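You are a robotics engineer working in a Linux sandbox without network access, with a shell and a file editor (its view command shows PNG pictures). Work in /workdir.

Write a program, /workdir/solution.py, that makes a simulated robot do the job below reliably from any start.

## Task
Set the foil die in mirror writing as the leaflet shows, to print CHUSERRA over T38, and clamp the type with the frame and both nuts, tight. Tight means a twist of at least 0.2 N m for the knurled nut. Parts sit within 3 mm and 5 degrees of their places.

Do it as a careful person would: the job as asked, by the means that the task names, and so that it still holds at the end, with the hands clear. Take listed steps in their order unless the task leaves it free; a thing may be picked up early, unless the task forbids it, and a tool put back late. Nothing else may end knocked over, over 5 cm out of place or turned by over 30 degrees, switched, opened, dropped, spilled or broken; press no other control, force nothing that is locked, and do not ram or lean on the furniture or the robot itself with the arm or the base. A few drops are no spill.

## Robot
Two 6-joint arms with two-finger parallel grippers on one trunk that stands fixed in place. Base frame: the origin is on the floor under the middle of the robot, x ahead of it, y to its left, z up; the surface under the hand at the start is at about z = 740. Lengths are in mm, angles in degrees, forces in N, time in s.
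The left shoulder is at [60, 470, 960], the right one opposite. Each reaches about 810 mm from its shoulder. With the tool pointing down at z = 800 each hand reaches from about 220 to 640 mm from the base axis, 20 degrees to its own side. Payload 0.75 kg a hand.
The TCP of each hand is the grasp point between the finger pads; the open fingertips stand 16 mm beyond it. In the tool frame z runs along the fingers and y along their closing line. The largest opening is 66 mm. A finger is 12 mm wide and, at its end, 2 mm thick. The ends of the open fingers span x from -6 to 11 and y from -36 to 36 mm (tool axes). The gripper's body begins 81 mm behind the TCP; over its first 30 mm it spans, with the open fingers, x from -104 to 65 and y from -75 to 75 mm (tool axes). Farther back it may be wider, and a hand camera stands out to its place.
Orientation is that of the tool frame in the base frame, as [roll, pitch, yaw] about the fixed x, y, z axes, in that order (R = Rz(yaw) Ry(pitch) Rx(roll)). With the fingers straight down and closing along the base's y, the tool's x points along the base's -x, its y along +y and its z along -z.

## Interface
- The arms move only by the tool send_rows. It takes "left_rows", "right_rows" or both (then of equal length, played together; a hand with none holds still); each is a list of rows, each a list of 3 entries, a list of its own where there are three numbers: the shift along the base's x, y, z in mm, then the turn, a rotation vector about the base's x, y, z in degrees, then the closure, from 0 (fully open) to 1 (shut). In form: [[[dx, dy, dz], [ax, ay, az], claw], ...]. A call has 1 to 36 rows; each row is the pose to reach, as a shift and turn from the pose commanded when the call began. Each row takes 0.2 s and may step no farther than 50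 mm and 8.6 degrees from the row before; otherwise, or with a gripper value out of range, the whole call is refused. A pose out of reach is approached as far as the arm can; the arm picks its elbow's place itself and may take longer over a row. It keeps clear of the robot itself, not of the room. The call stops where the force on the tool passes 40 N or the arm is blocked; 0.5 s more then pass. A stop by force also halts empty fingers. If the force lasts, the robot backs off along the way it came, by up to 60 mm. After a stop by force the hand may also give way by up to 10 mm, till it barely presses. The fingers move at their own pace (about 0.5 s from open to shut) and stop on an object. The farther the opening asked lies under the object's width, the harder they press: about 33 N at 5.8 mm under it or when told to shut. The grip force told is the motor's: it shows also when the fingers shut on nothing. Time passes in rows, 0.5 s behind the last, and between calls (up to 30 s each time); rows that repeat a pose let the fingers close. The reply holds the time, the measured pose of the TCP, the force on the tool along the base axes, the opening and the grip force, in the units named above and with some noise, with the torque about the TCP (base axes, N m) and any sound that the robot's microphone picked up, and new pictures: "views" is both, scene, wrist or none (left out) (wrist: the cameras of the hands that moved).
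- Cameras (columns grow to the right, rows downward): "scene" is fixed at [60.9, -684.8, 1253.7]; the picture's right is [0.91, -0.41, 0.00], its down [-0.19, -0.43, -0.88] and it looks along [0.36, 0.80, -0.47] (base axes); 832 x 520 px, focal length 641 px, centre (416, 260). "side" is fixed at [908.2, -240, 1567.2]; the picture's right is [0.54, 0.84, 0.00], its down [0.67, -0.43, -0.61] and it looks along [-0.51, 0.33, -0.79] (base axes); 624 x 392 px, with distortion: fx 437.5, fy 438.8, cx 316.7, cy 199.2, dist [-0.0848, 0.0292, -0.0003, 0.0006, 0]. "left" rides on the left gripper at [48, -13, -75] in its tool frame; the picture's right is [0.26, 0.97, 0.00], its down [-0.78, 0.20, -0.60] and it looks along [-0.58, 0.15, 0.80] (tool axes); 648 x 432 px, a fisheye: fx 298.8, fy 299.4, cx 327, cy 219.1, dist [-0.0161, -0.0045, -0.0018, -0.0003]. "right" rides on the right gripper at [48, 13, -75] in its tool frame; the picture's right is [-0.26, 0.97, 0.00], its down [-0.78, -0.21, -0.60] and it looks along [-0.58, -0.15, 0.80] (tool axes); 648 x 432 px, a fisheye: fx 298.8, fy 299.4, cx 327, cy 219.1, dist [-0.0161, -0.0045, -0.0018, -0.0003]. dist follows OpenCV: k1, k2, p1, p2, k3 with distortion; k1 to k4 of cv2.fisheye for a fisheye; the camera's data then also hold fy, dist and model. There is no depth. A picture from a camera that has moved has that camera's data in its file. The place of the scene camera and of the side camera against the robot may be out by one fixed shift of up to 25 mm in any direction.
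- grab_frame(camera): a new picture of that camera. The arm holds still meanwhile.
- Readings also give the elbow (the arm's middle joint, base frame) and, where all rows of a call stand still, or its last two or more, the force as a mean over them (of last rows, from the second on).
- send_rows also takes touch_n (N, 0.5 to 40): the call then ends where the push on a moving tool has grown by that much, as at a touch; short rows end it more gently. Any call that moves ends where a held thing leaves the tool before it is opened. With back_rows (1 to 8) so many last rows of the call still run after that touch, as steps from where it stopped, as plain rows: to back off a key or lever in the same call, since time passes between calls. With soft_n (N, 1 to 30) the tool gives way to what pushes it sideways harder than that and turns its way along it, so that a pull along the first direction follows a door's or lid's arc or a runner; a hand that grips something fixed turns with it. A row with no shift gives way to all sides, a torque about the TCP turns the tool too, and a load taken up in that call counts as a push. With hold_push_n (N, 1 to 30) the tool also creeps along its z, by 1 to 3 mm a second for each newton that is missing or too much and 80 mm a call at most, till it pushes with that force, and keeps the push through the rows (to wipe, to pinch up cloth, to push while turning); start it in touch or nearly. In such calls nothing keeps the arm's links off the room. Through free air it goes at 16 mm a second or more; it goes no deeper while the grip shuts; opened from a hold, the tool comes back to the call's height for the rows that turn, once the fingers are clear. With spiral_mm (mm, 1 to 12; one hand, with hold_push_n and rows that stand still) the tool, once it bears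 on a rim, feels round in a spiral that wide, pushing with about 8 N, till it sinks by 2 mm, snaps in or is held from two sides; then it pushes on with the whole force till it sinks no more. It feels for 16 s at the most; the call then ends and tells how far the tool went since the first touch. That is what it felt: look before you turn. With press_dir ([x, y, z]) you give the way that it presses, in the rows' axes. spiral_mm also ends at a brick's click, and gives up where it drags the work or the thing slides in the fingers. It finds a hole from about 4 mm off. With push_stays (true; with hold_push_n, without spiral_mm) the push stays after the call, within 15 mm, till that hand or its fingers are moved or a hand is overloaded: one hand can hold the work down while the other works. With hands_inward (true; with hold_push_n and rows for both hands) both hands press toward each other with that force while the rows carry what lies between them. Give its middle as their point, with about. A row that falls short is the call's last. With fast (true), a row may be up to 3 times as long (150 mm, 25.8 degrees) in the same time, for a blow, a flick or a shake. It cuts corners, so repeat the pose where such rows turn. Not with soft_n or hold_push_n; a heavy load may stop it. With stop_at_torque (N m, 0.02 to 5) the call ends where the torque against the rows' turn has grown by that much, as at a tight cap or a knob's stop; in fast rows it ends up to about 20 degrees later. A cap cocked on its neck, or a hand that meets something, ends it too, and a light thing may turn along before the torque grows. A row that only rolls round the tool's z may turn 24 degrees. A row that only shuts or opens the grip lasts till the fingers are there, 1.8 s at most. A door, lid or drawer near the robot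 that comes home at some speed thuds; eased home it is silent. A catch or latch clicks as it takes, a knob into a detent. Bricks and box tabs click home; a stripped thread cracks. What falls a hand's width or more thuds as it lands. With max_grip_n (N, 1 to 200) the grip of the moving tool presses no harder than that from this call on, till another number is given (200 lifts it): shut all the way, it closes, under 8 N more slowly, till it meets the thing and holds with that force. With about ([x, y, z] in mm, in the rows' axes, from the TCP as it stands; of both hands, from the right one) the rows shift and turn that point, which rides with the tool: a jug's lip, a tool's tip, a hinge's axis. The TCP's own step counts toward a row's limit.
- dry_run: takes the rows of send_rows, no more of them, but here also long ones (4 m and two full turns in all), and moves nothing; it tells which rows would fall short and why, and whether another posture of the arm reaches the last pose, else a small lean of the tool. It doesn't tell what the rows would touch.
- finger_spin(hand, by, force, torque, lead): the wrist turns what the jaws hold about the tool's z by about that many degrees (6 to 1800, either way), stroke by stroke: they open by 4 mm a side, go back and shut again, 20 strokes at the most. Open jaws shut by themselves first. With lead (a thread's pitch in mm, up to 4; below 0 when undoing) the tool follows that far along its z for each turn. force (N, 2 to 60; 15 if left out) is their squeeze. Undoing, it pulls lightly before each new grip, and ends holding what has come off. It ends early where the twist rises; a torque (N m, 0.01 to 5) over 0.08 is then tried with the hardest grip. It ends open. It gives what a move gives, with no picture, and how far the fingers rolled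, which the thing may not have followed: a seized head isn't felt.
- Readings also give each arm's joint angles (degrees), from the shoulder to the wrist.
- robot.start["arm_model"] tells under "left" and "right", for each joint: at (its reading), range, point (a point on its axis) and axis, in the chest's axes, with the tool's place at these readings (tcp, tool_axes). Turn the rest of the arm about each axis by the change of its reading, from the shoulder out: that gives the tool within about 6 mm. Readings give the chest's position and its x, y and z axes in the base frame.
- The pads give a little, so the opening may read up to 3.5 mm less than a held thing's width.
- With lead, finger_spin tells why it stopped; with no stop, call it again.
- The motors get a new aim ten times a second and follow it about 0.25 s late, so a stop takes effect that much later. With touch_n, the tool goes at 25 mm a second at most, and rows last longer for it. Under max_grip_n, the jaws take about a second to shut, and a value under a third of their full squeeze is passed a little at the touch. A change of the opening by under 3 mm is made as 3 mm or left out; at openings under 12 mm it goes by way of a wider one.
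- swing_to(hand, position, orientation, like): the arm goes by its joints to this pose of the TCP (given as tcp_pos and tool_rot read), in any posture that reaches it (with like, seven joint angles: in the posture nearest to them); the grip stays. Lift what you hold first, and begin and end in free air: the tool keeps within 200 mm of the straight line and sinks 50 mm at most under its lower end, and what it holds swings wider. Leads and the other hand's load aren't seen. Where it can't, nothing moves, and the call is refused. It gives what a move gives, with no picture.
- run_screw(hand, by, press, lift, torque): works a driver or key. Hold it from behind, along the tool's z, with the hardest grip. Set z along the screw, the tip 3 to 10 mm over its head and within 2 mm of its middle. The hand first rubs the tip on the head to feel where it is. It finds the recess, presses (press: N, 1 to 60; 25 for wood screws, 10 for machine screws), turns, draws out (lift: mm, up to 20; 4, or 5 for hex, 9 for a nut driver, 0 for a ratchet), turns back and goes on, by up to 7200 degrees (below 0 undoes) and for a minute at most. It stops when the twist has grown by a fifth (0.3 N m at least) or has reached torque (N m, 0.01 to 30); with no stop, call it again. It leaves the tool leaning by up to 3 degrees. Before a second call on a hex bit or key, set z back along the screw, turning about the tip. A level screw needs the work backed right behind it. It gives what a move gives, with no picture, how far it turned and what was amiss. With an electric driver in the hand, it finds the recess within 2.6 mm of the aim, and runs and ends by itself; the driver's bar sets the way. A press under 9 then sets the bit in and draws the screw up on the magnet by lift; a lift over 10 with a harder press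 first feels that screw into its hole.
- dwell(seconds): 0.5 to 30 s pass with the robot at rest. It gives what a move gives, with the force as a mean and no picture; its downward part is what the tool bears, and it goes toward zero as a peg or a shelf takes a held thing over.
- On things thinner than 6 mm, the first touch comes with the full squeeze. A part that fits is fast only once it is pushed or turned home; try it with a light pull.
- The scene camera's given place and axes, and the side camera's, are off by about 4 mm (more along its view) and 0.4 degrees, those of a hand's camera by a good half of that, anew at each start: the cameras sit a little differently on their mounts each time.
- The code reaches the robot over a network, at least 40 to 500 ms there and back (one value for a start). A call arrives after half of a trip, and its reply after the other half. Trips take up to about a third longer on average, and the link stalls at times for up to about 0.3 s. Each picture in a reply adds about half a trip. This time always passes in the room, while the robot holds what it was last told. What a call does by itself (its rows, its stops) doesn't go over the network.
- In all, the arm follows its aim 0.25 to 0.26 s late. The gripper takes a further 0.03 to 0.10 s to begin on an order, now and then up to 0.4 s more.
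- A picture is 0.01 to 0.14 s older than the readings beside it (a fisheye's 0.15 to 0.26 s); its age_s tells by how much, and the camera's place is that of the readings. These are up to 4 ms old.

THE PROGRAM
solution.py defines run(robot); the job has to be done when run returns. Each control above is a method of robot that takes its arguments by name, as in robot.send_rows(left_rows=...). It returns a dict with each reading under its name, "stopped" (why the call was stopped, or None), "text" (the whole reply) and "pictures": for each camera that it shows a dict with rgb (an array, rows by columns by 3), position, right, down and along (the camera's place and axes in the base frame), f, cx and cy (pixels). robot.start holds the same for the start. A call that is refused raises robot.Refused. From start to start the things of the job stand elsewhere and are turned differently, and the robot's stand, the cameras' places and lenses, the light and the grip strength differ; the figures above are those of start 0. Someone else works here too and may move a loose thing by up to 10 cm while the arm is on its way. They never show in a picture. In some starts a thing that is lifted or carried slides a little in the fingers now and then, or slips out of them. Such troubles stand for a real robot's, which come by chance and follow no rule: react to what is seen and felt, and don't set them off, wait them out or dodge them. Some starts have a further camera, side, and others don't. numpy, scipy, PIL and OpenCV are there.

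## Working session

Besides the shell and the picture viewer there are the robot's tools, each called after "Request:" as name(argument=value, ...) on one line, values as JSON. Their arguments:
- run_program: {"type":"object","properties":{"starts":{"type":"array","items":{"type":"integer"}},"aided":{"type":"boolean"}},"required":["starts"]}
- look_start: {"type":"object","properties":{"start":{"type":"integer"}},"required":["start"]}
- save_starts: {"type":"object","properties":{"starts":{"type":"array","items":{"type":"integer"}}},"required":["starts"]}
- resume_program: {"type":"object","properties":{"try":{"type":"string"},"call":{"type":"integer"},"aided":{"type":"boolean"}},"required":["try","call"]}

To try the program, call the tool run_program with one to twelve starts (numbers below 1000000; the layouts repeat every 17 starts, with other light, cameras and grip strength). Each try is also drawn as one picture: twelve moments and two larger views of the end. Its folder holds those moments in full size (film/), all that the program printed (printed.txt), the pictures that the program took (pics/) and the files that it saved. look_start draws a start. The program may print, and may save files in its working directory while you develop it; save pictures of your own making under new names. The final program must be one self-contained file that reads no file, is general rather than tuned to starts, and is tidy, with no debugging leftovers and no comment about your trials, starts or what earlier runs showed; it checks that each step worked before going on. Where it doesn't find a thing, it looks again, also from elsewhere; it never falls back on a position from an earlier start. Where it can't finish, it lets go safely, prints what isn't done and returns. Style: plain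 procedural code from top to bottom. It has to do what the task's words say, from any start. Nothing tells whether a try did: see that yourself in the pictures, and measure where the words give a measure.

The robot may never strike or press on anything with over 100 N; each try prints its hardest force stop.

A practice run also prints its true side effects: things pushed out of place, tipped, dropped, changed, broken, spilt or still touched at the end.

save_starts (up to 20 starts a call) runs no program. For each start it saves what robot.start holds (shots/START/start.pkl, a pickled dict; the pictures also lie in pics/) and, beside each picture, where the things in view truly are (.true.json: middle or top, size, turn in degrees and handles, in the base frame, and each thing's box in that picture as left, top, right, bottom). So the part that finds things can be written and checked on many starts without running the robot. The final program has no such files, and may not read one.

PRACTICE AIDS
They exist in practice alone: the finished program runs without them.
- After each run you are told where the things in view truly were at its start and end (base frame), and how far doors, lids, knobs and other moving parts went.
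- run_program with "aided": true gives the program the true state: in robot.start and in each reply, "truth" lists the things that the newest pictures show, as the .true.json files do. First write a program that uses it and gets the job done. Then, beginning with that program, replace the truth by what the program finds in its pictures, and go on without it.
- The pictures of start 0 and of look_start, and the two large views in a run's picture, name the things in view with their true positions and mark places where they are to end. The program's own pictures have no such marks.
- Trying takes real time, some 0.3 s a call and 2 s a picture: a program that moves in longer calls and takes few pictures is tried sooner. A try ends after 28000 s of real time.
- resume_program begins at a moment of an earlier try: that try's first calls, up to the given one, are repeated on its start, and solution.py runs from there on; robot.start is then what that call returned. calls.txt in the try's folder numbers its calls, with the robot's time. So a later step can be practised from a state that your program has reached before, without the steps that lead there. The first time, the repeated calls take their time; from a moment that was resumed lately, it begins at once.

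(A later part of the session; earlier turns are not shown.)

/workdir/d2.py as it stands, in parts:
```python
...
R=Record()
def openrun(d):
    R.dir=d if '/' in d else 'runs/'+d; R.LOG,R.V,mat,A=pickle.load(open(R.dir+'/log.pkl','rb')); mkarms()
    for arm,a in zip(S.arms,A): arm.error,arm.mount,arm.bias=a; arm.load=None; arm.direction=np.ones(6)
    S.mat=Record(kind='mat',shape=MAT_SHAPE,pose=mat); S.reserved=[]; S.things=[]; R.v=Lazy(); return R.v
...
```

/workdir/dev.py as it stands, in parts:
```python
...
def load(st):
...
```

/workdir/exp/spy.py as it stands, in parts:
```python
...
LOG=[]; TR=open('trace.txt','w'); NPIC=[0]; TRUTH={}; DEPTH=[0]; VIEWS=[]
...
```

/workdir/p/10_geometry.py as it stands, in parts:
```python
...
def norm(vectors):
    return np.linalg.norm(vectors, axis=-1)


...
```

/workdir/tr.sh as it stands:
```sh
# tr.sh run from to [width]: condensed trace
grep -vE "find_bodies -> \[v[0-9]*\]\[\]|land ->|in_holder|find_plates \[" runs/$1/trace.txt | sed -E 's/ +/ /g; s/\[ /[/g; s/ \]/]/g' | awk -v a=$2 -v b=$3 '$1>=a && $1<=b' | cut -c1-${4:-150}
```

```bash
cd /workdir; bash tr.sh 024_start0 170 520 210 | head -150
```

```text
 171 592 see_holder v59 <holder [450.9 16.8 767.7] yaw 72.6 lean 0 |holder d[-0.1 0.8 -0.3] yaw 73 tilt 0> s0.95
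 173 600 see_holder v60 <holder [450.4 16.8 768.] yaw 72.8 lean 0 |holder d[-0.6 0.8 -0.] yaw 73 tilt 0> s0.63
 173 600 check_type -> E True 1.3 [1.5 -0.3]/[-1 -1] [1.2 -0.3]/[1 0] [1.2 0.3]/[-3 6] (13s)
 173 600 ===== setting type R
 173 600 advance <R [334.3 36.3 762.1] yaw 65.8 lean 0 |R d[0.3 0.3 0.1] yaw 66 tilt 0> seat type R
 173 600 plan_move -> plan(right w16 j26.0 th10 tw0 SEAT) 
 175 611 still_there -> True v61 <R [333.9 35.6 762.] yaw 65.6 lean 0 |R d[-0.1 -0.4 0.] yaw 66 tilt 0> 
 180 623 STOPPED stopped in row 9 (right hand): the held thing left the tool; the commanded pose is now the measured one
 180 626 pick raises Mishap('stopped in row 9 (right hand): the held thing left the tool; the commanded pose is now the measured one')
 180 626 advance raises Mishap('stopped in row 9 (right hand): the held thing left the tool; the commanded pose is now the measured one')
 180 626 recover
 183 631 find_again <R [331.6 32.9 762.] yaw 65.8 lean 1>
 183 631 examine [331.6 32.9 761.]
 187 652 find_bodies -> [v62 v63 v64][] 
 187 652 search [331.6 32.9 758.]
 189 660 find_bodies -> [v65 v66][] 
 191 669 find_bodies -> [v67 v68][] 
 193 682 find_bodies -> [v69 v70][] 
 195 689 find_bodies -> [v71 v72][] 
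 198 702 find_bodies -> [v73 v74][] 
 201 714 find_bodies -> [v75 v76][] 
 204 727 find_bodies -> [v77 v78][] 
 208 752 find_bodies -> [v79 v80][] 
 210 764 find_bodies -> [v81 v82][] 
 213 776 find_bodies -> [v83 v84][] 
 216 792 find_bodies -> [v85 v86][] 
 221 814 find_bodies -> [v87 v88][] 
 224 826 find_bodies -> [v89 v90][] 
 227 838 find_bodies -> [v91 v92][] 
 231 856 find_bodies -> [v93 v94][] 
 234 870 find_bodies -> [v95 v96][] 
 237 882 find_bodies -> [v97 v98][] 
 240 894 find_bodies -> [v99 v100][] 
 243 906 find_bodies -> [v101 v102][] 
 246 918 find_bodies -> [v103 v104][] 
 249 930 find_bodies -> [v105 v106][] 
 252 941 find_bodies -> [v107 v108][] 
 252 941 find_again <holder [450.4 16.8 768.] yaw 72.8 lean 0 |holder d[-0.6 0.8 -0.] yaw 73 tilt 0>
 258 969 locate <holder [450.4 16.8 768.] yaw 72.8 lean 0 |holder d[-0.6 0.8 -0.] yaw 73 tilt 0> [v109 v110 v111]
 258 969 find_plate -> True <holder [450.7 16.6 768.] yaw 72.6 lean 0 |holder d[-0.3 0.6 -0.] yaw 73 tilt 0> 
 258 969 advance <R [359.7 322.6 762.] yaw 28.3 lean 0 |R d[-0.3 0.6 0.] yaw 28 tilt 0> seat type R
 258 969 plan_move -> plan(left w16 j26.0 th10 tw0 SEAT) 
 259 977 still_there -> True v112 <R [360. 323. 762.] yaw 28.4 lean 0 |R d[0. 1. 0.] yaw 28 tilt 0> 
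 265 996 pick -> True width 15.1 (20s)
 265 996 seat_type left seat type R 0
 266 1000 see_load -> v113 <R [423.6 9.3 828.2] yaw 72.2 lean 6 |R d[-0.4 1.3 0.2] yaw 72 tilt 6> hold [-3. -0. 32.9] 
 266 1000 see_holder v113 <holder [450.2 16.8 767.2] yaw 73.1 lean 0 |holder d[-0.8 0.8 -0.8] yaw 73 tilt 0> s0.92
 274 1029 see_holder v114 <holder [450.9 16.6 767.6] yaw 72.6 lean 0 |holder d[-0.1 0.6 -0.4] yaw 73 tilt 0> s0.90
 276 1039 see_holder v115 <holder [450.8 16.5 768.1] yaw 72.4 lean 0 |holder d[-0.2 0.5 0.1] yaw 73 tilt 0> s0.91
 278 1047 see_holder v116 <holder [450.6 16.9 767.9] yaw 72.7 lean 0 |holder d[-0.4 0.9 -0.1] yaw 73 tilt 0> s0.63
 278 1047 check_type -> R True 0.1 [0.2 -0.2]/[-1 -1] [0.2 -0.2]/[1 0] [-0. 0.]/[-3 6] (15s)
 278 1047 ===== setting type R
 278 1047 search [422.7 -12.1 760.9]
 283 1069 find_bodies -> [v117 v118][] 
 286 1085 find_bodies -> [v119 v120][] 
 289 1099 find_bodies -> [v121 v122][] 
 292 1114 find_bodies -> [v123 v124][] 
 295 1126 find_bodies -> [v125 v126][] 
 299 1150 find_bodies -> [v127 v128][] 
 305 1177 find_bodies -> [v129 v130][] 
 308 1190 find_bodies -> [v131 v132][] 
 310 1197 find_bodies -> [v133 v134][] 
 313 1210 find_bodies -> [v135 v136][] 
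 316 1224 find_bodies -> [v137 v138][] 
 319 1236 find_bodies -> [v139 v140][] 
 321 1243 find_bodies -> [v141 v142][] 
 324 1256 find_bodies -> [v143 v144][] 
 326 1265 find_bodies -> [v145 v146][] 
 329 1277 find_bodies -> [v147 v148][] 
 332 1289 find_bodies -> [v149 v150][] 
 334 1297 find_bodies -> [v151 v152][] 
 336 1304 find_bodies -> [v153 v154][] 
 339 1317 find_bodies -> [v155 v156][] 
 341 1326 find_bodies -> [v157 v158][] 
 343 1338 find_bodies -> [v159 v160][] 
 372 1427 find_bodies -> [v182 v183 v184][] (3s)
 372 1427 search [422.7 -12.1 760.9]
 375 1444 find_bodies -> [v185 v186][] 
 378 1460 find_bodies -> [v187 v188][] 
 381 1474 find_bodies -> [v189 v190][] 
 384 1489 find_bodies -> [v191 v192][] 
 387 1501 find_bodies -> [v193 v194][] 
 391 1524 find_bodies -> [v195 v196][] 
 397 1551 find_bodies -> [v197 v198][] 
 400 1564 find_bodies -> [v199 v200][] 
 402 1571 find_bodies -> [v201 v202][] 
 405 1584 find_bodies -> [v203 v204][] 
 408 1598 find_bodies -> [v205 v206][] 
 411 1610 find_bodies -> [v207 v208][] 
 413 1617 find_bodies -> [v209 v210][] 
 416 1629 find_bodies -> [v211 v212][] 
 418 1638 find_bodies -> [v213 v214][] 
 421 1650 find_bodies -> [v215 v216][] 
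 424 1662 find_bodies -> [v217 v218][] 
 426 1670 find_bodies -> [v219 v220][] 
 428 1677 find_bodies -> [v221 v222][] 
 431 1689 find_bodies -> [v223 v224][] 
 433 1698 find_bodies -> [v225 v226][] 
 435 1709 find_bodies -> [v227 v228][] 
 435 1709 Traceback (most recent call last):
```

```bash
cd /workdir; cat > t.py <<'E'
from d2 import *
v=openrun('024_start0')
for i in range(174,184):
    k,kw,r=R.LOG[i]
    rows=kw.get('right_rows') or kw.get('left_rows')
    print(i+1,k,len(rows) if rows else '', rows[-1] if rows else kw)
    print('   ',r['right_tcp_pos'],r['right_tool_rot'],r['right_force'],r['right_grip_width'],r['right_finger_force'], r['stopped'])
    if i in(178,179,180): print(r['text'][:1200])
for n in (61,62,63,64):
    print(n,[(t['name'],t['centre'],t['tilt']) for t in R.V[n]['truth'] if 'r type' in t['name'].lower()])
E
python3 t.py; cat runs/024_start0/printed.txt | head -20; sed -n 176,184p runs/024_start0/calls.txt
```

```text
175 send_rows 23 [[6.42153115461133, 484.3489107541974, -125.43896522966065], [5.684005645972623, -7.968772827432811, 66.23091986050858], 0.6060606060606061]
    [335.8, 27.3, 825.7] [179.8, 7.7, -115.9] [-6.2, -11.6, 3.2] 25.9 0.1 None
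176 send_rows 16 [[-0.9549305799266108, -2.3127486877426193, -24.618760174645217], [0.25139700876695936, -0.13052457734479567, -0.15916753516980497], 0.6060606060606061]
    [333.8, 23.8, 800.5] [179.9, 7.7, -116.0] [-9.6, -17.3, 3.0] 25.9 0.0 None
177 send_rows 15 [[0.3755711990876307, 0.7614843510242046, 0.5754096159244], [0.2141267268027769, -0.154722564996672, 0.003991013297265209], 0.6060606060606061]
    [334.1, 24.8, 801.5] [180.0, 7.8, -115.8] [-9.1, -16.7, 3.2] 25.9 0.1 None
178 send_rows 10 [[1.7285997412290612, 3.5600827756873805, -19.647672004946685], [0.1974613970342105, -0.07369483030840168, -0.09750166114331936], 0.6060606060606061]
    [335.9, 28.7, 782.0] [179.9, 8.1, -115.8] [-6.9, -13.3, 4.5] 25.9 0.1 None
179 send_rows 2 [[0.0, 0.0, 0.0], [0.0, 0.0, 0.0], 1.0]
    [336.4, 29.7, 782.3] [179.9, 8.5, -115.9] [-1.4, -4.0, 3.3] 15.1 32.5 None
clock: 622.9
left_tcp_pos: [327.3, 446.7, 950.4]
left_tool_rot: [-178.1, 0.5, -179.2]
left_force: [5.4, -1.5, -3.1]
left_mean force: [5.16, -0.77, -1.65]
left_wrist_torque: [0.05, -0.11, -0.02]
left_grip_width: 25.9
left_finger_force: 0.2
left_joint angles: [3.6, -13.2, 0.0, 125.9, 2.0, 66.7, 3.6]
left_elbow: [49.0, 471.1, 1265.8]
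right_tcp_pos: [336.4, 29.7, 782.3]
right_tool_rot: [179.9, 8.5, -115.9]
right_force: [-1.4, -4.0, 3.3]
right_mean force: [-3.74, -6.35, 3.73]
right_wrist_torque: [-0.37, 0.11, 0.02]
right_grip_width: 15.1
right_finger_force: 32.5
right_joint angles: [60.9, 50.4, 0.0, 64.3, 0.7, 56.8, -3.7]
right_elbow: [190.9, -234.9, 1104.9]
right joints allow a turn about the tool's z of: [180.0, -170.0]
chest position: [-0.1, -0.0, 959.9]
chest axes: [[1.0, 0.0, 0.0], [0.0, 1.0, 0.0], [0.0, 0.0, 1.0]]
180 send_rows 11 [[1.1194804222944867, 1.948293506133524, 53.71874066373198], [1.3804045331607935, -0.7750166062286694, -0.013144680018262073], 1.0]
    [334.4, 27.1, 806.5] [-180.0, 7.4, -115.8] [0.5, -0.5, -0.7] 0.0 25.7 stopped in row 9 (right hand): the held thing left the tool; the commanded pose is now the measured one
clock: 625.6
left_tcp_pos: [327.1, 447.3, 950.3]
left_tool_rot: [-178.3, 0.5, -179.1]
left_force: [-3.9, 0.2, -2.1]
left_wrist_torque: [-0.07, -0.3, 0.04]
left_grip_width: 25.9
left_finger_force: 0.1
left_joint angles: [3.6, -13.3, 0.0, 125.9, 1.8, 66.8, 3.7]
left_elbow: [49.0, 471.1, 1265.8]
right_tcp_pos: [334.4, 27.1, 806.5]
right_tool_rot: [-180.0, 7.4, -115.8]
right_force: [0.5, -0.5, -0.7]
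right_wrist_torque: [0.03, -0.1, 0.01]
right_grip_width: 0.0
right_finger_force: 25.7
right_joint angles: [61.0, 48.2, 0.0, 63.6, 0.5, 60.9, -3.4]
right_elbow: [188.1, -239.9, 1115.9]
right joints allow a turn about the tool's z of: [170.0, -170.0]
chest position: [-0.1, -0.0, 959.9]
chest axes: [[1.0, 0.0, 0.0], [0.0, 1.0, 0.0], [0.0, 0.0, 1.0]]
heard: thud
stopped in row 9 (right hand): the held thing left the tool; the commanded pose is now the measured one
181 send_rows 2 [[0.0, 0.0, 0.0], [0.0, 0.0, 0.0], 0.8484848484848485]
    [334.2, 27.2, 806.5] [179.9, 7.4, -115.9] [-1.4, -0.5, -0.8] 10.1 0.0 None
clock: 627.0
left_tcp_pos: [327.1, 447.0, 950.3]
left_tool_rot: [-178.3, 0.5, -179.2]
left_force: [-1.4, 0.9, -1.1]
left_mean force: [-1.85, 1.31, -1.55]
left_wrist_torque: [-0.09, -0.27, 0.0]
left_grip_width: 25.9
left_finger_force: 0.1
left_joint angles: [3.7, -13.3, 0.0, 125.9, 1.8, 66.8, 3.8]
left_elbow: [49.0, 471.1, 1265.8]
right_tcp_pos: [334.2, 27.2, 806.5]
right_tool_rot: [179.9, 7.4, -115.9]
right_force: [-1.4, -0.5, -0.8]
right_mean force: [-0.66, -0.79, -0.31]
right_wrist_torque: [0.11, -0.12, -0.02]
right_grip_width: 10.1
right_finger_force: 0.0
right_joint angles: [61.0, 48.2, 0.0, 63.6, 0.5, 60.9, -3.4]
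right_elbow: [188.1, -239.9, 1115.9]
right joints allow a turn about the tool's z of: [170.0, -170.0]
chest position: [-0.1, -0.0, 959.9]
chest axes: [[1.0, 0.0, 0.0], [0.0, 1.0, 0.0], [0.0, 0.0, 1.0]]
182 send_rows 10 [[2.658682606790933, 6.942410367088133, 56.27771619980547], [2.6909095853857705, -1.42570729816028, 0.18217149316542244], 0.8484848484848485]
    [335.7, 30.5, 841.4] [180.0, 8.2, -115.8] [0.3, -1.0, -8.1] 10.1 0.0 None
183 swing_to  {'hand': 'right', 'position': [334.44410316392833, 27.079096146570226, 832.0598508824924], 'orientation': [-179.98906383184593, 7.3994856809365, -115.82350855749623], 'like': [60.95424729204409, 46.12071093227415, 0.0, 62.31502950060992, 0.448651189381494, 64.17642215052437, -3.3908982057085346]}
    [333.4, 26.3, 830.2] [180.0, 7.2, -115.8] [2.9, 3.2, 4.2] 10.1 0.0 None
184 send_rows 23 [[-4.061499443581738, -479.21870523846553, 125.8173555060207], [-4.8243512810960905, 6.705758458104983, -65.97154954267843], 0.8484848484848485]
    [331.0, -451.2, 951.0] [-179.2, -1.5, 178.5] [12.6, 2.0, -0.8] 10.1 0.0 None
61 [('letter r type', [334.0, 36.0, 762.0], 0), ('letter r type', [360.0, 322.0, 762.0], 0)]
62 [('letter r type', [184.0, 2.0, 53.0], 90), ('letter r type', [360.0, 322.0, 762.0], 0)]
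63 [('letter r type', [184.0, 2.0, 53.0], 90), ('letter r type', [360.0, 322.0, 762.0], 0)]
64 [('letter r type', [184.0, 2.0, 53.0], 90), ('letter r type', [360.0, 322.0, 762.0], 0)]
Not done: setting type R and all that follows (the part was not found).
176 615.1 s send_rows
177 618.8 s send_rows
178 621.5 s send_rows
179 622.9 s send_rows
180 625.6 s send_rows
181 627.0 s send_rows
182 629.7 s send_rows
183 630.7 s swing_to
184 636.0 s send_rows
```

```bash
cd /workdir; cat > tslip.py <<'E'
import pickle,glob,sys,numpy as np,types,re
class Rec: pass
types.Record=Rec
for f in sorted(glob.glob('runs/0*/log.pkl')):
    if len(sys.argv)>1 and not any(a in f for a in sys.argv[1:]): continue
    try: D=pickle.load(open(f,'rb'))
    except Exception as e: continue
    if len(D)!=4: continue
    LOG=D[0]
    for i,(k,kw,r) in enumerate(LOG):
        if r['stopped'] and 'left the tool' in r['stopped']:
            arm='left' if 'left_rows' in kw else 'right'
            p=np.array(r[arm+'_tcp_pos'])
            before=next((LOG[j][2]['truth'] for j in range(i-1,-1,-1) if LOG[j][2].get('truth')),None)
            after=next((LOG[j][2]['truth'] for j in range(i+1,len(LOG)) if LOG[j][2].get('truth')),None)
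            ch=[]
            if before and after:
                for a in after:
                    if not any(b['name']==a['name'] and np.linalg.norm(np.subtract(b['centre'],a['centre']))<2 for b in before):
                        ch.append((a['name'],a['centre'],a['tilt']))
            print(f.split('/')[1],i+1,arm,p,r[arm+'_tool_rot'],'w',LOG[i-1][2][arm+'_grip_width'],'F',LOG[i-1][2][arm+'_finger_force'],r['stopped'][:18],len(kw[arm+'_rows']),re.findall('heard.*',r['text']),ch)
E
python3 tslip.py
```

```text
014_start0 177 left [369.8 142.9 807.9] [-178.5, -10.7, -172.8] w 14.8 F 33.1 stopped in row 9 ( 11 [] []
014_start0 296 right [ 377.2 -123.8  808.1] [177.4, 19.8, -46.9] w 14.8 F 33.5 stopped in row 9 ( 11 [] [('figure eight type', [390.0, -135.0, 754.0], 90)]
015_start1 167 left [555.4  21.7 802.1] [-178.4, 28.9, 125.6] w 15.0 F 32.9 stopped in row 8 ( 11 [] []
015_start1 397 right [545.7 -36.5 811.6] [174.7, 28.5, -157.4] w 15.0 F 32.8 stopped in row 10  11 [] [('letter a type', [556.0, -50.0, 758.0], 103)]
015_start11 67 right [ 542.  -108.3  790.5] [-178.1, 20.9, -133.6] w 7.2 F 25.8 stopped in row 11  11 [] [('type holder', [499.0, -46.0, 768.0], 0)]
019_start5 135 left [382.3  10.6 798.6] [179.8, 0.4, 164.9] w 23.2 F 23.2 stopped in row 14  14 [] [('type holder', [417.0, 83.0, 768.0], 0), ('letter c type', [422.0, 29.0, 775.0], 1), ('letter h type', [426.0, 44.0, 775.0], 0), ('letter u type', [430.0, 58.0, 775.0], 0), ('letter s type', [433.0, 72.0, 775.0], 0), ('letter e type', [436.0, 84.0, 775.0], 0), ('letter r type', [443.0, 112.0, 775.0], 0), ('letter r type', [439.0, 98.0, 775.0], 0), ('letter a type', [447.0, 126.0, 775.0], 0), ('letter t type', [397.0, 75.0, 775.0], 0), ('figure three type', [400.0, 88.0, 775.0], 0), ('figure eight type', [403.0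, 100.0, 775.0], 0), ('clamp frame', [418.0, 83.0, 774.0], 1), ('knurled nut', [399.0, 11.0, 781.0], 0), ('knurled nut', [435.0, 156.0, 789.0], 0)]
019_start5 144 left [393.1   9.7 804.4] [-178.4, 0.9, -139.9] w 7.3 F 23.4 stopped in row 6 ( 14 [] []
023_start6 548 right [445.3  17.1 844.8] [-173.7, 20.8, -113.5] w 14.9 F 32.8 stopped in row 10  13 [] [('figure eight type', [522.0, -42.0, 754.0], 90)]
023_start6 667 right [513.2 -43.3 809.5] [180.0, 20.8, 178.3] w 14.9 F 33.3 stopped in row 11  11 [] [('figure eight type', [490.0, -46.0, 754.0], 90)]
023_start6 687 right [487.3 -44.2 794.1] [164.5, 1.2, 166.9] w 16.1 F 32.8 stopped in row 7 ( 11 [] [('figure eight type', [489.0, -37.0, 754.0], 90)]
024_start0 180 right [334.4  27.1 806.5] [-180.0, 7.4, -115.8] w 15.1 F 32.5 stopped in row 9 ( 11 ['heard: thud'] [('letter r type', [184.0, 2.0, 53.0], 90)]
024_start15 451 left [511.4 263.  792.3] [-178.8, 4.5, 38.6] w 59.4 F 33.2 stopped in row 9 ( 11 [] []
024_start15 471 left [506.4 235.2 830.1] [178.3, 1.1, 43.7] w 59.4 F 32.7 stopped in row 8 ( 21 [] [('clamp frame', [506.0, 271.0, 752.0], 0)]
024_start16 351 right [425.7 -80.  838.2] [178.0, 17.8, -105.2] w 59.4 F 32.8 stopped in row 19  25 [] [('clamp frame', [424.0, -43.0, 785.0], 22), ('type board', [390.0, -117.0, 744.0], 0)]
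024_start2 240 right [ 460.4 -126.6  853.5] [-179.0, 24.9, 156.6] w 15.0 F 25.2 stopped in row 9 ( 36 [] [('letter h type', [526.0, -85.0, 758.0], 103)]
024_start2 670 left [453.6  32.4 828.4] [179.0, 19.1, 81.6] w 59.5 F 24.7 stopped in row 6 ( 20 [] [('letter t type', [483.0, 29.0, 777.0], 9), ('clamp frame', [444.0, 32.0, 793.0], 0)]
```

```bash
cd /workdir; ls runs; du -sh runs; df -h /workdir | tail -1
```

```text
002_start2
003_start0
004_start0
004_start13
004_start8
005_start13
006_start13
007_start13
008_start13
009_start13
010_start13
011_start1
011_start2
012_start1
012_start2
013_start0
013_start11
013_start12
013_start14
013_start15
013_start3
013_start4
013_start5
013_start6
013_start7
013_start8
013_start9
014_start0
014_start13
015_start1
015_start11
015_start13
015_start14
015_start2
015_start3
015_start5
015_start7
016_start5
017_start5
018_start5
019_start5
020_start5
021_start5
022_start5
023_start1
023_start10
023_start11
023_start12
023_start13
023_start2
023_start3
023_start4
023_start6
023_start7
023_start8
023_start9
024_start0
024_start10
024_start12
024_start13
024_start14
024_start15
024_start16
024_start2
024_start3
024_start7
024_start8
024_start9
6.5G	runs
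/dev/vda        252G  8.1G   74G  10% /
```

```bash
cd /workdir; grep -n "=====\|STOPPED" runs/024_start3/trace.txt | cut -c1-170 | head -80
```

```text
8:  39  153  ===== bringing the holder within reach
25:  65  237  ===== setting type C
52:  95  346  ===== setting type H
69: 115  423  ===== setting type U
85: 129  475  ===== setting type S
165: 212  774  ===== setting type E
193: 242  883  ===== setting type R
211: 265  964  ===== setting type R
237: 296 1070  ===== setting type A
264: 329 1182  ===== setting type T
290: 360 1294  ===== setting type 3
307: 376 1356  ===== setting type 8
325: 404 1463  ===== lining up the type
344: 415 1500    STOPPED stopped in row 4 (left hand): the force on the tool passed its limit at 40 N (the readings are from after the stop); the commanded pose is now th
368: 432 1558    STOPPED stopped in row 6 (left hand): the force on the tool passed its limit at 40 N (the readings are from after the stop); the commanded pose is now th
392: 450 1617    STOPPED stopped in row 3 (left hand): the force on the tool passed its limit at 40 N (the readings are from after the stop); the commanded pose is now th
416: 469 1680    STOPPED stopped in row 4 (left hand): the force on the tool passed its limit at 40 N (the readings are from after the stop); the commanded pose is now th
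440: 487 1739    STOPPED stopped in row 3 (left hand): the force on the tool passed its limit at 40 N (the readings are from after the stop); the commanded pose is now th
464: 504 1796    STOPPED stopped in row 6 (left hand): the force on the tool passed its limit at 40 N (the readings are from after the stop); the commanded pose is now th
488: 521 1854    STOPPED stopped in row 6 (left hand): the force on the tool passed its limit at 40 N (the readings are from after the stop); the commanded pose is now th
512: 538 1912    STOPPED stopped in row 6 (left hand): the force on the tool passed its limit at 40 N (the readings are from after the stop); the commanded pose is now th
536: 555 1970    STOPPED stopped in row 6 (left hand): the force on the tool passed its limit at 40 N (the readings are from after the stop); the commanded pose is now th
560: 573 2028    STOPPED stopped in row 3 (left hand): the force on the tool passed its limit at 40 N (the readings are from after the stop); the commanded pose is now th
584: 591 2087    STOPPED stopped in row 3 (left hand): the force on the tool passed its limit at 40 N (the readings are from after the stop); the commanded pose is now th
608: 608 2145    STOPPED stopped in row 6 (left hand): the force on the tool passed its limit at 40 N (the readings are from after the stop); the commanded pose is now th
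632: 626 2206    STOPPED stopped in row 6 (left hand): the force on the tool passed its limit at 40 N (the readings are from after the stop); the commanded pose is now th
656: 643 2263    STOPPED stopped in row 5 (left hand): the force on the tool passed its limit at 40 N (the readings are from after the stop); the commanded pose is now th
680: 660 2320    STOPPED stopped in row 6 (left hand): the force on the tool passed its limit at 40 N (the readings are from after the stop); the commanded pose is now th
704: 677 2378    STOPPED stopped in row 6 (left hand): the force on the tool passed its limit at 40 N (the readings are from after the stop); the commanded pose is now th
728: 694 2436    STOPPED stopped in row 6 (left hand): the force on the tool passed its limit at 40 N (the readings are from after the stop); the commanded pose is now th
752: 711 2492    STOPPED stopped in row 6 (left hand): the force on the tool passed its limit at 40 N (the readings are from after the stop); the commanded pose is now th
776: 728 2550    STOPPED stopped in row 6 (left hand): the force on the tool passed its limit at 40 N (the readings are from after the stop); the commanded pose is now th
800: 745 2607    STOPPED stopped in row 6 (left hand): the force on the tool passed its limit at 40 N (the readings are from after the stop); the commanded pose is now th
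824: 764 2671    STOPPED stopped in row 6 (left hand): the force on the tool passed its limit at 40 N (the readings are from after the stop); the commanded pose is now th
848: 781 2728    STOPPED stopped in row 6 (left hand): the force on the tool passed its limit at 40 N (the readings are from after the stop); the commanded pose is now th
872: 799 2789    STOPPED stopped in row 6 (left hand): the force on the tool passed its limit at 40 N (the readings are from after the stop); the commanded pose is now th
896: 816 2846    STOPPED stopped in row 6 (left hand): the force on the tool passed its limit at 40 N (the readings are from after the stop); the commanded pose is now th
920: 834 2906    STOPPED stopped in row 4 (left hand): the force on the tool passed its limit at 40 N (the readings are from after the stop); the commanded pose is now th
944: 851 2962    STOPPED stopped in row 6 (left hand): the force on the tool passed its limit at 40 N (the readings are from after the stop); the commanded pose is now th
968: 868 3020    STOPPED stopped in row 6 (left hand): the force on the tool passed its limit at 40 N (the readings are from after the stop); the commanded pose is now th
992: 885 3077    STOPPED stopped in row 6 (left hand): the force on the tool passed its limit at 40 N (the readings are from after the stop); the commanded pose is now th
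1016: 903 3136    STOPPED stopped in row 3 (left hand): the force on the tool passed its limit at 40 N (the readings are from after the stop); the commanded pose is now t
1040: 921 3194    STOPPED stopped in row 3 (left hand): the force on the tool passed its limit at 40 N (the readings are from after the stop); the commanded pose is now t
1064: 940 3259    STOPPED stopped in row 6 (left hand): the force on the tool passed its limit at 40 N (the readings are from after the stop); the commanded pose is now t
1088: 958 3318    STOPPED stopped in row 3 (left hand): the force on the tool passed its limit at 40 N (the readings are from after the stop); the commanded pose is now t
1112: 975 3375    STOPPED stopped in row 5 (left hand): the force on the tool passed its limit at 40 N (the readings are from after the stop); the commanded pose is now t
1136: 993 3434    STOPPED stopped in row 3 (left hand): the force on the tool passed its limit at 40 N (the readings are from after the stop); the commanded pose is now t
1160:1010 3491    STOPPED stopped in row 6 (left hand): the force on the tool passed its limit at 40 N (the readings are from after the stop); the commanded pose is now t
1184:1027 3549    STOPPED stopped in row 6 (left hand): the force on the tool passed its limit at 40 N (the readings are from after the stop); the commanded pose is now t
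```

```bash
cd /workdir; grep -n "=====\|STOPPED" runs/024_start8/trace.txt | cut -c1-170 | head -50;  grep -n "STOPPED" runs/024_start9/trace.txt | cut -c1-170
```

```text
12:  46  189  ===== bringing the holder within reach
28:  66  250    STOPPED stopped in row 7 (right hand): the force on the tool passed its limit at 40 N (the readings are from after the stop); the commanded pose is now th
38:  85  318    STOPPED stopped in row 6 (right hand): the force on the tool passed its limit at 40 N (the readings are from after the stop); the commanded pose is now th
48: 103  378    STOPPED stopped in row 9 (right hand): the force on the tool passed its limit at 40 N (the readings are from after the stop); the commanded pose is now th
58: 120  435    STOPPED stopped in row 9 (right hand): the force on the tool passed its limit at 40 N (the readings are from after the stop); the commanded pose is now th
68: 138  497    STOPPED stopped in row 8 (right hand): the force on the tool passed its limit at 40 N (the readings are from after the stop); the commanded pose is now th
78: 157  562    STOPPED stopped in row 9 (right hand): the force on the tool passed its limit at 40 N (the readings are from after the stop); the commanded pose is now th
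88: 178  634    STOPPED stopped in row 7 (right hand): the force on the tool passed its limit at 40 N (the readings are from after the stop); the commanded pose is now th
98: 196  695    STOPPED stopped in row 7 (right hand): the force on the tool passed its limit at 40 N (the readings are from after the stop); the commanded pose is now th
108: 216  763    STOPPED stopped in row 8 (right hand): the force on the tool passed its limit at 40 N (the readings are from after the stop); the commanded pose is now t
118: 232  817    STOPPED stopped in row 6 (right hand): the force on the tool passed its limit at 40 N (the readings are from after the stop); the commanded pose is now t
128: 252  884    STOPPED stopped in row 7 (right hand): the force on the tool passed its limit at 40 N (the readings are from after the stop); the commanded pose is now t
138: 268  938    STOPPED stopped in row 7 (right hand): the force on the tool passed its limit at 40 N (the readings are from after the stop); the commanded pose is now t
148: 286  999    STOPPED stopped in row 6 (right hand): the force on the tool passed its limit at 40 N (the readings are from after the stop); the commanded pose is now t
158: 304 1064    STOPPED stopped in row 1 (left hand): the force on the tool passed its limit at 50 N (the readings are from after the stop); the commanded pose is now th
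169: 326 1132  ===== setting type C
186: 351 1224  ===== setting type H
217: 385 1355  ===== setting type U
234: 412 1458  ===== setting type S
251: 430 1530  ===== setting type E
269: 453 1617  ===== setting type R
295: 491 1747  ===== setting type R
357: 574 2043  ===== setting type A
384: 613 2178  ===== setting type T
400: 635 2259  ===== setting type 3
417: 654 2329  ===== setting type 8
444: 692 2465  ===== lining up the type
460: 696 2486  ===== putting on the frame
475: 711 2536  ===== putting on the first nut
488: 731 2602        STOPPED stopped in row 2 (left hand): it sank and bears again, or is held from two sides; the commanded pose is now the measured one
492: 733 2616  ===== putting on the second nut
516: 772 2750  ===== tightening the first nut
551: 963 2993  ===== tightening the second nut
583:1130 3199  ===== tightening the first nut
590:1140 3222  ===== tightening the second nut
597:1170 3262  ===== tightening the first nut
604:1182 3288  ===== tightening the second nut
36:  78  280    STOPPED stopped in row 4 (right hand): the force on the tool passed its limit at 40 N (the readings are from after the stop); the commanded pose is now th
482: 640 2275        STOPPED stopped in row 2 (left hand): it sank and bears again, or is held from two sides; the commanded pose is now the measured one
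```

```bash
cd /workdir; bash tr.sh 024_start3 0 452 190 | sed -n '1,30p;175,330p' | cut -c1-190
```

```text
 34 106 locate <holder [0. 0. 20.] yaw 0.0 lean 0> [v0 v2 v4 v5 v6 v7 v8 v9 v10 v11 v12 v13 v14 v15 v1 v3 v16 v17 v18 v19 v20 v21 v22 v23 v24 v25 v26 v27]
 34 106 find_plate -> True <holder [397.1 65.3 768.] yaw -4.2 lean 0 |holder d[1.1 -0.7 0.] yaw -4 tilt 0> (4s)
 34 106 locate <frame [0. 0. 4.] yaw 0.0 lean 0> [v0 v2 v4 v5 v6 v7 v8 v9 v10 v11 v12 v13 v14 v15 v1 v3 v16 v17 v18 v19 v20 v21 v22 v23 v24 v25 v26 v27]
 34 106 find_plate -> True <frame [530.6 303.3 751.9] yaw -87.3 lean 1 |frame d[1.6 0.3 -0.1] yaw -87 tilt 0> (4s)
 34 106 find_bodies -> [v25 v26 v27][<nut [367.2 140.7 753.] yaw -19.7 lean 0 |nut d[1.2 -0.3 -0.] yaw 175 tilt 0> <type [585.7 -19.1 747.] yaw 25.0 lean 90 |S d[1.7 -0.1 1.] yaw 3 tilt 90> 
 34 106 examine [584.7 -19.2 747.]
 39 153 find_bodies -> [v28 v29 v30][<type [584.7 -18.6 746.9] yaw 18.5 lean 90 |S d[0.7 0.4 0.9] yaw 3 tilt 90>] (4s)
 39 153 ===== bringing the holder within reach
 39 153 holder_target -> [427.1 85.3 748.] yaw 26 from <holder [397.1 65.3 768.] yaw -4.2 lean 0 |holder d[1.1 -0.7 0.] yaw -4 tilt 0> mat [443.5 30.3 748.] -0.0 
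 39 153 advance <H [529. 79.1 762.] yaw -91.9 lean 0 |H d[1. 0.1 0.] yaw -93 tilt 0> None
 39 153 plan_move -> plan(left w16 j26.0 th20 tw0 put) (4s)
 42 166 still_there -> True v31 <H [529.5 79. 762.] yaw -93.2 lean 0 |H d[1.5 -0. 0.] yaw -93 tilt 0> 
 48 185 pick -> True width 14.8 (19s)
 48 185 put_down left plan(left w16 j26.0 th20 tw0 put)
 49 192 see_load -> v32 <H [443.7 207.5 806.8] yaw -179.8 lean 1 |H d[1.7 -0.5 -0.2] yaw -180 tilt 1> hold [8.2 0.2 27.8] 
 53 203 still_there -> True v33 <H [444.7 197.2 762.] yaw -180.0 lean 0 |H d[1.7 -0.8 0.] yaw 180 tilt 0> 
 53 203 drag 0 [10.9 27.9 -0.]
 55 210 see_holder v34 <holder [397.4 65.7 768.2] yaw -4.2 lean 0 |holder d[1.4 -0.3 0.2] yaw -4 tilt 0> s0.94
 65 237 see_holder v35 <holder [403.5 78. 768.2] yaw 5.3 lean 0 |holder d[1.5 0. 0.2] yaw 5 tilt 0> s0.95
 65 237 ===== setting type C
 65 237 advance <C [440.9 -242.5 762.] yaw -179.6 lean 0 |C d[0.9 0.5 -0.] yaw 179 tilt 0> seat type C
 65 237 plan_move -> plan(right w16 j26.0 th0 tw0 put) 
 68 248 still_there -> True v36 <C [441.1 -242.7 762.] yaw 179.2 lean 0 |C d[1.1 0.3 0.] yaw 179 tilt 0> 
 72 259 pick -> True width 15.1 (14s)
 72 259 put_down right plan(right w16 j26.0 th0 tw0 put)
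 73 266 see_load -> v37 <C [392. -59.2 807.7] yaw -59.8 lean 1 |C d[-0. -0.2 -0.3] yaw -60 tilt 1> hold [3.8 0.1 32.6] 
 77 277 still_there -> True v38 <C [396.3 -66.4 762.] yaw -59.6 lean 0 |C d[0.3 -0.4 -0.] yaw -60 tilt 0> 
 77 277 advance <C [396.3 -66.4 762.] yaw -59.6 lean 0 |C d[0.3 -0.4 -0.] yaw -60 tilt 0> seat type C
 77 277 plan_move -> plan(left w16 j26.0 th20 tw0 SEAT) 
 80 290 still_there -> True v39 <C [397.2 -66.3 762.] yaw -60.5 lean 0 |C d[1.2 -0.3 0.] yaw -60 tilt 0> 
 308 1107 still_there -> True v95 <A [371.3 -16.6 762.] yaw -90.4 lean 0 |A d[0.3 -0.6 -0.] yaw -90 tilt 0> 
 308 1107 advance <A [371.3 -16.6 762.] yaw -90.4 lean 0 |A d[0.3 -0.6 -0.] yaw -90 tilt 0> seat type A
 308 1107 plan_move -> plan(left w16 j26.0 th10 tw0 SEAT) 
 310 1118 still_there -> True v96 <A [372. -16.1 762.] yaw -90.5 lean 0 |A d[1. -0.1 -0.] yaw -90 tilt 0> 
 318 1144 pick -> True width 15.1 (22s)
 318 1144 seat_type left seat type A 0
 319 1150 see_load -> v97 <A [339.7 94. 826.4] yaw 4.6 lean 7 |A d[0.7 0. 1.4] yaw 5 tilt 6> hold [4.9 -0.1 33.6] 
 319 1150 see_holder v97 <holder [403.3 77. 769.] yaw 5.3 lean 0 |holder d[0.3 -1. 1.] yaw 5 tilt 0> s0.98
 328 1180 see_holder v98 <holder [404.1 77.2 768.4] yaw 5.2 lean 0 |holder d[1.1 -0.8 0.4] yaw 5 tilt 0> s0.95
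 329 1182 see_holder v99 <holder [403.4 77.6 768.1] yaw 5.0 lean 0 |holder d[0.4 -0.4 0.1] yaw 5 tilt 0> s0.96
 329 1182 check_type -> A True 2.6 [2.6 -0.3]/[-6 -1] [2.6 -0.3]/[0 -1] (3s)
 329 1182 ===== setting type T
 329 1182 advance <T [445. -160.3 762.] yaw 0.1 lean 0 |T d[1. 0.7 0.] yaw 0 tilt 0> seat type T
 329 1182 plan_move -> plan(right w14 j24.0 th0 tw0 put) 
 332 1194 still_there -> True v100 <T [444.8 -161. 762.] yaw 0.6 lean 0 |T d[0.8 -0. 0.] yaw 0 tilt 0> 
 336 1205 pick -> True width 13.0 (15s)
 336 1205 put_down right plan(right w14 j24.0 th0 tw0 put)
 337 1210 see_load -> v101 <T [378.6 -13. 807.8] yaw -59.8 lean 2 |T d[0.6 0. -0.2] yaw -60 tilt 1> hold [3. 0.1 28.] 
 341 1221 still_there -> True v102 <T [370.6 -17.1 762.] yaw -59.8 lean 0 |T d[0.6 -1.1 -0.] yaw -60 tilt 0> 
 341 1221 advance <T [370.6 -17.1 762.] yaw -59.8 lean 0 |T d[0.6 -1.1 -0.] yaw -60 tilt 0> seat type T
 341 1221 plan_move -> plan(left w16 j26.0 th10 tw0 SEAT) 
 343 1232 still_there -> True v103 <T [371.5 -16.9 762.] yaw -60.5 lean 0 |T d[1.5 -0.9 -0.] yaw -60 tilt 0> 
 350 1255 pick -> True width 15.1 (19s)
 350 1255 seat_type left seat type T 0
 351 1259 see_load -> v104 <T [408.5 65.6 827.3] yaw 5.4 lean 6 |T d[0.5 -0.4 2.3] yaw 5 tilt 6> hold [4.1 -0. 31.1] 
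 351 1259 see_holder v104 <holder [404. 77.7 768.2] yaw 5.3 lean 0 |holder d[1. -0.3 0.2] yaw 5 tilt 0> s0.98
 359 1288 see_holder v105 <holder [404. 77.8 768.5] yaw 5.1 lean 0 |holder d[1. -0.2 0.5] yaw 5 tilt 0> s0.87
 360 1294 see_holder v106 <holder [403.9 77.9 768.4] yaw 5.4 lean 0 |holder d[0.9 -0.1 0.4] yaw 5 tilt 0> s0.94
 360 1294 check_type -> T True -0.1 [-0. -0.3]/[-5 -1] [-0.3 -0.3]/[-1 0] (6s)
 360 1294 ===== setting type 3
 360 1294 advance <3 [435.7 311.8 762.] yaw 129.9 lean 0 |3 d[1.7 0.8 0.] yaw 128 tilt 0> seat type 3
 360 1294 plan_move -> plan(left w16 j26.0 th0 tw0 SEAT) 
 361 1300 still_there -> True v107 <3 [435.7 311.3 762.] yaw 128.9 lean 0 |3 d[1.7 0.3 0.] yaw 128 tilt 0> 
 365 1311 pick -> True width 14.8 (11s)
 365 1311 seat_type left seat type 3 0
 366 1318 see_load -> v108 <3 [388. 62.8 828.7] yaw 5.4 lean 6 |3 d[1. -0.2 0.7] yaw 5 tilt 6> hold [4.4 0. 33.6] 
 366 1318 see_holder v108 <holder [404. 77.4 768.1] yaw 5.1 lean 0 |holder d[1. -0.6 0.1] yaw 5 tilt 0> s0.94
 373 1342 see_holder v109 <holder [403.8 78. 768.2] yaw 5.3 lean 0 |holder d[0.8 0. 0.2] yaw 5 tilt 0> s0.88
 375 1351 see_holder v110 <holder [403.4 77.8 767.8] yaw 5.3 lean 0 |holder d[0.4 -0.2 -0.2] yaw 5 tilt 0> s0.95
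 376 1356 see_holder v111 <holder [404.2 77.5 768.5] yaw 4.9 lean 0 |holder d[1.2 -0.5 0.5] yaw 5 tilt 0> s0.99
 376 1356 check_type -> 3 True 0.7 [0.7 -0.5]/[3 1] [0.9 -0.3]/[1 0] [0.7 -0.2]/[-5 4] (9s)
 376 1356 ===== setting type 8
 376 1356 advance <8 [528.2 -13.4 762.1] yaw 59.9 lean 0 |8 d[1.2 0.6 0.1] yaw 59 tilt 0> seat type 8
 376 1356 plan_move -> plan(right w16 j26.0 th30 tw0 SEAT) 
 379 1368 still_there -> True v112 <8 [527.7 -13.8 762.1] yaw 59.3 lean 0 |8 d[0.7 0.2 0.1] yaw 59 tilt 0> 
 385 1386 pick -> True width 15.1 (18s)
 385 1386 seat_type right seat type 8 0
 388 1404 see_load -> v113 <8 [352.6 57.5 817.1] yaw 5.0 lean 6 |8 d[0.6 -0.5 -2.9] yaw 5 tilt 5> hold [-7.2 -0. 33.3] 
 388 1404 see_holder v113 <holder [402.9 76.9 765.8] yaw 5.6 lean 0 |holder d[-0.1 -1.1 -2.2] yaw 5 tilt 0> s0.99
 400 1445 see_holder v114 <holder [402.6 77.3 766.2] yaw 5.7 lean 0 |holder d[-0.4 -0.7 -1.8] yaw 5 tilt 0> s0.98
 403 1459 see_holder v115 <holder [403.4 77.8 767.5] yaw 5.3 lean 0 |holder d[0.4 -0.2 -0.5] yaw 5 tilt 0> s0.90
 404 1463 see_holder v116 <holder [404.1 77.7 768.3] yaw 5.1 lean 0 |holder d[1.1 -0.3 0.3] yaw 5 tilt 0> s0.99
 404 1463 check_type -> 8 True 1.4 [1.4 0.2]/[-3 -1] [1.9 0.2]/[1 0] [1.4 0.]/[-6 4] (12s)
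 404 1463 ===== lining up the type
 408 1480 see_holder v118 <holder [404. 77.7 768.7] yaw 4.9 lean 0 |holder d[1. -0.3 0.7] yaw 5 tilt 0> s0.81
 408 1480 see_holder v117 <holder [403.4 77.4 768.4] yaw 5.4 lean 0 |holder d[0.4 -0.6 0.4] yaw 5 tilt 0> s0.98
 408 1480 check_type -> U True 1.5 [1.2 -0.2]/[-5 3] [1.7 -0.2]/[1 -2] 
 408 1480 check_type -> H True 0.7 [0.6 0.]/[-6 3] [0.8 0.]/[0 -2] 
 408 1480 see_holder v120 <holder [403.5 77.4 768.6] yaw 4.9 lean 0 |holder d[0.5 -0.6 0.6] yaw 5 tilt 0> s0.79
 408 1480 see_holder v119 <holder [403.3 77.6 768.5] yaw 5.3 lean 0 |holder d[0.3 -0.4 0.5] yaw 5 tilt 0> s0.98
 408 1480 check_type -> R True -11.6 [2. -0.2]/[-2 3] [-11.7 -0.2]/[-3 5] [-11.5 -0.2]/[1 -2] 
 408 1480 check_type -> E True 2.5 [2.2 -0.2]/[-3 3] [2.5 -0.2]/[-5 5] [2.7 0.]/[-1 -2] 
 408 1480 check_type -> T True 0.1 [-0.1 -0.5]/[-4 6] [0.4 -0.2]/[1 1] 
 408 1480 check_type -> A True 2.3 [2.1 -0.2]/[-2 5] [2.6 -0.2]/[2 -2] 
 408 1480 check_type -> 8 True 1.4 [1.1 0.]/[-2 6] [1.6 0.2]/[0 1] 
 408 1480 check_type -> R True 3.0 [2.7 -0.3]/[-3 5] [3.2 -0.]/[1 -2] 
 408 1480 check_type -> C True 0.1 [0.2 -0.3]/[-1 -2] [-0. -0.3]/[-7 3] 
 408 1480 check_type -> 3 True 0.7 [0.4 -0.5]/[-3 6] [0.9 -0.3]/[-1 1] 
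 408 1480 check_type -> S True 2.2 [2. -0.3]/[-4 3] [2. -0.3]/[-6 5] [2.5 -0.2]/[-2 -2] 
 408 1480 slide_type <R [368.8 92.5 775.5] yaw 5.3 lean 0 |R d[0.8 0.5 0.5] yaw 5 tilt 0>
 409 1488 see_holder v121 <holder [403.8 77.8 768.] yaw 5.4 lean 0 |holder d[0.8 -0.2 -0.] yaw 5 tilt 0> s0.97
 415 1500 STOPPED stopped in row 4 (left hand): the force on the tool passed its limit at 40 N (the readings are from after the stop); the commanded pose is now the measured one
 415 1501 slide_type raises Mishap('stopped in row 4 (left hand): the force on the tool passed its limit at 40 N (the readings are from after the stop); the commanded pose is now the measure
 415 1501 recover
 418 1506 find_again <holder [403.8 77.8 768.] yaw 5.4 lean 0 |holder d[0.8 -0.2 -0.] yaw 5 tilt 0>
 421 1519 locate <holder [403.8 77.8 768.] yaw 5.4 lean 0 |holder d[0.8 -0.2 -0.] yaw 5 tilt 0> [v122 v123 v124]
 421 1519 find_plate -> True <holder [403.8 77.5 768.] yaw 5.3 lean 0 |holder d[0.8 -0.5 -0.] yaw 5 tilt 0> 
 425 1539 see_holder v126 <holder [404.3 77.5 768.4] yaw 5.1 lean 0 |holder d[1.3 -0.5 0.4] yaw 5 tilt 0> s0.82
 425 1539 see_holder v125 <holder [403.9 77.8 768.1] yaw 5.5 lean 0 |holder d[0.9 -0.2 0.1] yaw 5 tilt 0> s0.98
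 425 1539 check_type -> U True 1.2 [1. -0.2]/[-5 3] [1.5 -0.]/[1 -2] 
 425 1539 check_type -> H True 0.6 [0.5 -0.]/[-6 3] [0.7 -0.]/[0 -2] 
 425 1539 see_holder v128 <holder [403.9 77.4 768.8] yaw 5.0 lean 0 |holder d[0.9 -0.6 0.8] yaw 5 tilt 0> s0.79
 425 1539 see_holder v127 <holder [403.4 77.4 768.5] yaw 5.2 lean 0 |holder d[0.4 -0.6 0.5] yaw 5 tilt 0> s0.91
 425 1539 check_type -> R True -12.0 [-12.1 0.]/[-3 4] [-11.8 -0.]/[1 -2] 
 425 1539 check_type -> E True 2.4 [2. -0.]/[-3 3] [2.2 -0.]/[-5 4] [2.7 0.2]/[-1 -2] 
 425 1539 check_type -> T True -0.0 [-0.2 -0.5]/[-5 6] [0.1 -0.3]/[1 1] 
 425 1539 check_type -> A True 2.8 [2.6 -0.3]/[-2 5] [3.1 -0.]/[2 -2] 
 425 1539 check_type -> 8 True 1.5 [1.1 -0.]/[-3 6] [1.9 0.2]/[0 0] 
 425 1539 check_type -> R True 2.6 [2.5 -0.]/[-3 4] [2.7 -0.]/[1 -2] 
 425 1539 check_type -> C True -0.0 [0.1 -0.2]/[-1 -2] [-0.2 -0.2]/[-8 3] 
 425 1539 check_type -> 3 True 0.8 [0.4 -0.5]/[-4 6] [1.2 -0.3]/[-1 1] 
 425 1539 check_type -> S True 1.8 [1.7 -0.]/[-4 3] [2. -0.]/[-6 4] [2. -0.]/[2 -2] 
 425 1539 slide_type <R [368.9 92.5 775.1] yaw 5.5 lean 0 |R d[0.9 -0.5 0.1] yaw 4 tilt 0>
 427 1548 see_holder v129 <holder [404.4 77.7 767.7] yaw 5.3 lean 0 |holder d[1.4 -0.3 -0.3] yaw 5 tilt 0> s0.96
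 432 1558 STOPPED stopped in row 6 (left hand): the force on the tool passed its limit at 40 N (the readings are from after the stop); the commanded pose is now the measured one
 432 1559 slide_type raises Mishap('stopped in row 6 (left hand): the force on the tool passed its limit at 40 N (the readings are from after the stop); the commanded pose is now the measure
 432 1559 recover
 435 1565 find_again <holder [404.4 77.7 767.7] yaw 5.3 lean 0 |holder d[1.4 -0.3 -0.3] yaw 5 tilt 0>
 438 1577 locate <holder [404.4 77.7 767.7] yaw 5.3 lean 0 |holder d[1.4 -0.3 -0.3] yaw 5 tilt 0> [v130 v131 v132]
 438 1577 find_plate -> True <holder [403.6 77.1 768.] yaw 5.4 lean 0 |holder d[0.6 -0.9 -0.] yaw 5 tilt 0> 
 442 1597 see_holder v134 <holder [404.4 77.7 768.2] yaw 5.0 lean 0 |holder d[1.4 -0.3 0.2] yaw 5 tilt 0> s0.80
 442 1597 see_holder v133 <holder [404.5 77.4 767.8] yaw 5.8 lean 0 |holder d[1.5 -0.6 -0.2] yaw 5 tilt 0> s0.99
 442 1597 check_type -> U True 1.4 [1.2 -0.2]/[-5 3] [1.5 -0.2]/[1 -2] 
 442 1597 check_type -> H True 0.6 [0.6 -0.]/[-6 3] [0.6 -0.]/[0 -2] 
 442 1597 see_holder v136 <holder [403.9 77.3 768.8] yaw 5.1 lean 0 |holder d[0.9 -0.7 0.8] yaw 5 tilt 0> s0.77
 442 1597 see_holder v135 <holder [403.3 77.2 768.5] yaw 5.2 lean 0 |holder d[0.3 -0.8 0.5] yaw 5 tilt 0> s0.96
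 442 1597 check_type -> R True -11.6 [-11.7 -0.2]/[-3 4] [-11.5 -0.3]/[1 -2] 
 442 1597 check_type -> E True 2.6 [2.4 -0.2]/[-3 3] [2.6 -0.2]/[-5 4] [2.9 0.]/[-1 -2] 
 442 1597 check_type -> T True -0.2 [-0.3 -0.5]/[-5 6] [-0. -0.3]/[1 1] 
 442 1597 check_type -> A True 3.2 [3.1 -0.]/[-2 4] [3.3 -0.]/[2 -2] 
 442 1597 check_type -> 8 True 1.5 [1. 0.]/[-3 6] [2. 0.3]/[0 1] 
 442 1597 check_type -> R True 3.0 [2.8 -0.2]/[-3 4] [3.1 -0.2]/[1 -2] 
 442 1597 check_type -> C True -0.0 [-0. -0.2]/[-1 -2] [-0. -0.2]/[-7 3] 
 442 1597 check_type -> 3 True 0.9 [0.5 -0.5]/[-4 6] [1.3 -0.2]/[-1 1] 
 442 1597 check_type -> S True 2.0 [1.8 -0.2]/[-4 3] [2.3 -0.2]/[-6 4] [2.1 0.]/[2 -2] 
 442 1597 slide_type <R [369.9 91.9 774.9] yaw 5.8 lean 0 |R d[1.9 -0.1 -0.1] yaw 5 tilt 0>
 444 1606 see_holder v137 <holder [404.1 77.4 768.] yaw 5.3 lean 0 |holder d[1.1 -0.6 0.] yaw 5 tilt 0> s0.95
 450 1617 STOPPED stopped in row 3 (left hand): the force on the tool passed its limit at 40 N (the readings are from after the stop); the commanded pose is now the measured one
 450 1618 slide_type raises Mishap('stopped in row 3 (left hand): the force on the tool passed its limit at 40 N (the readings are from after the stop); the commanded pose is now the measure
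 450 1618 recover
```

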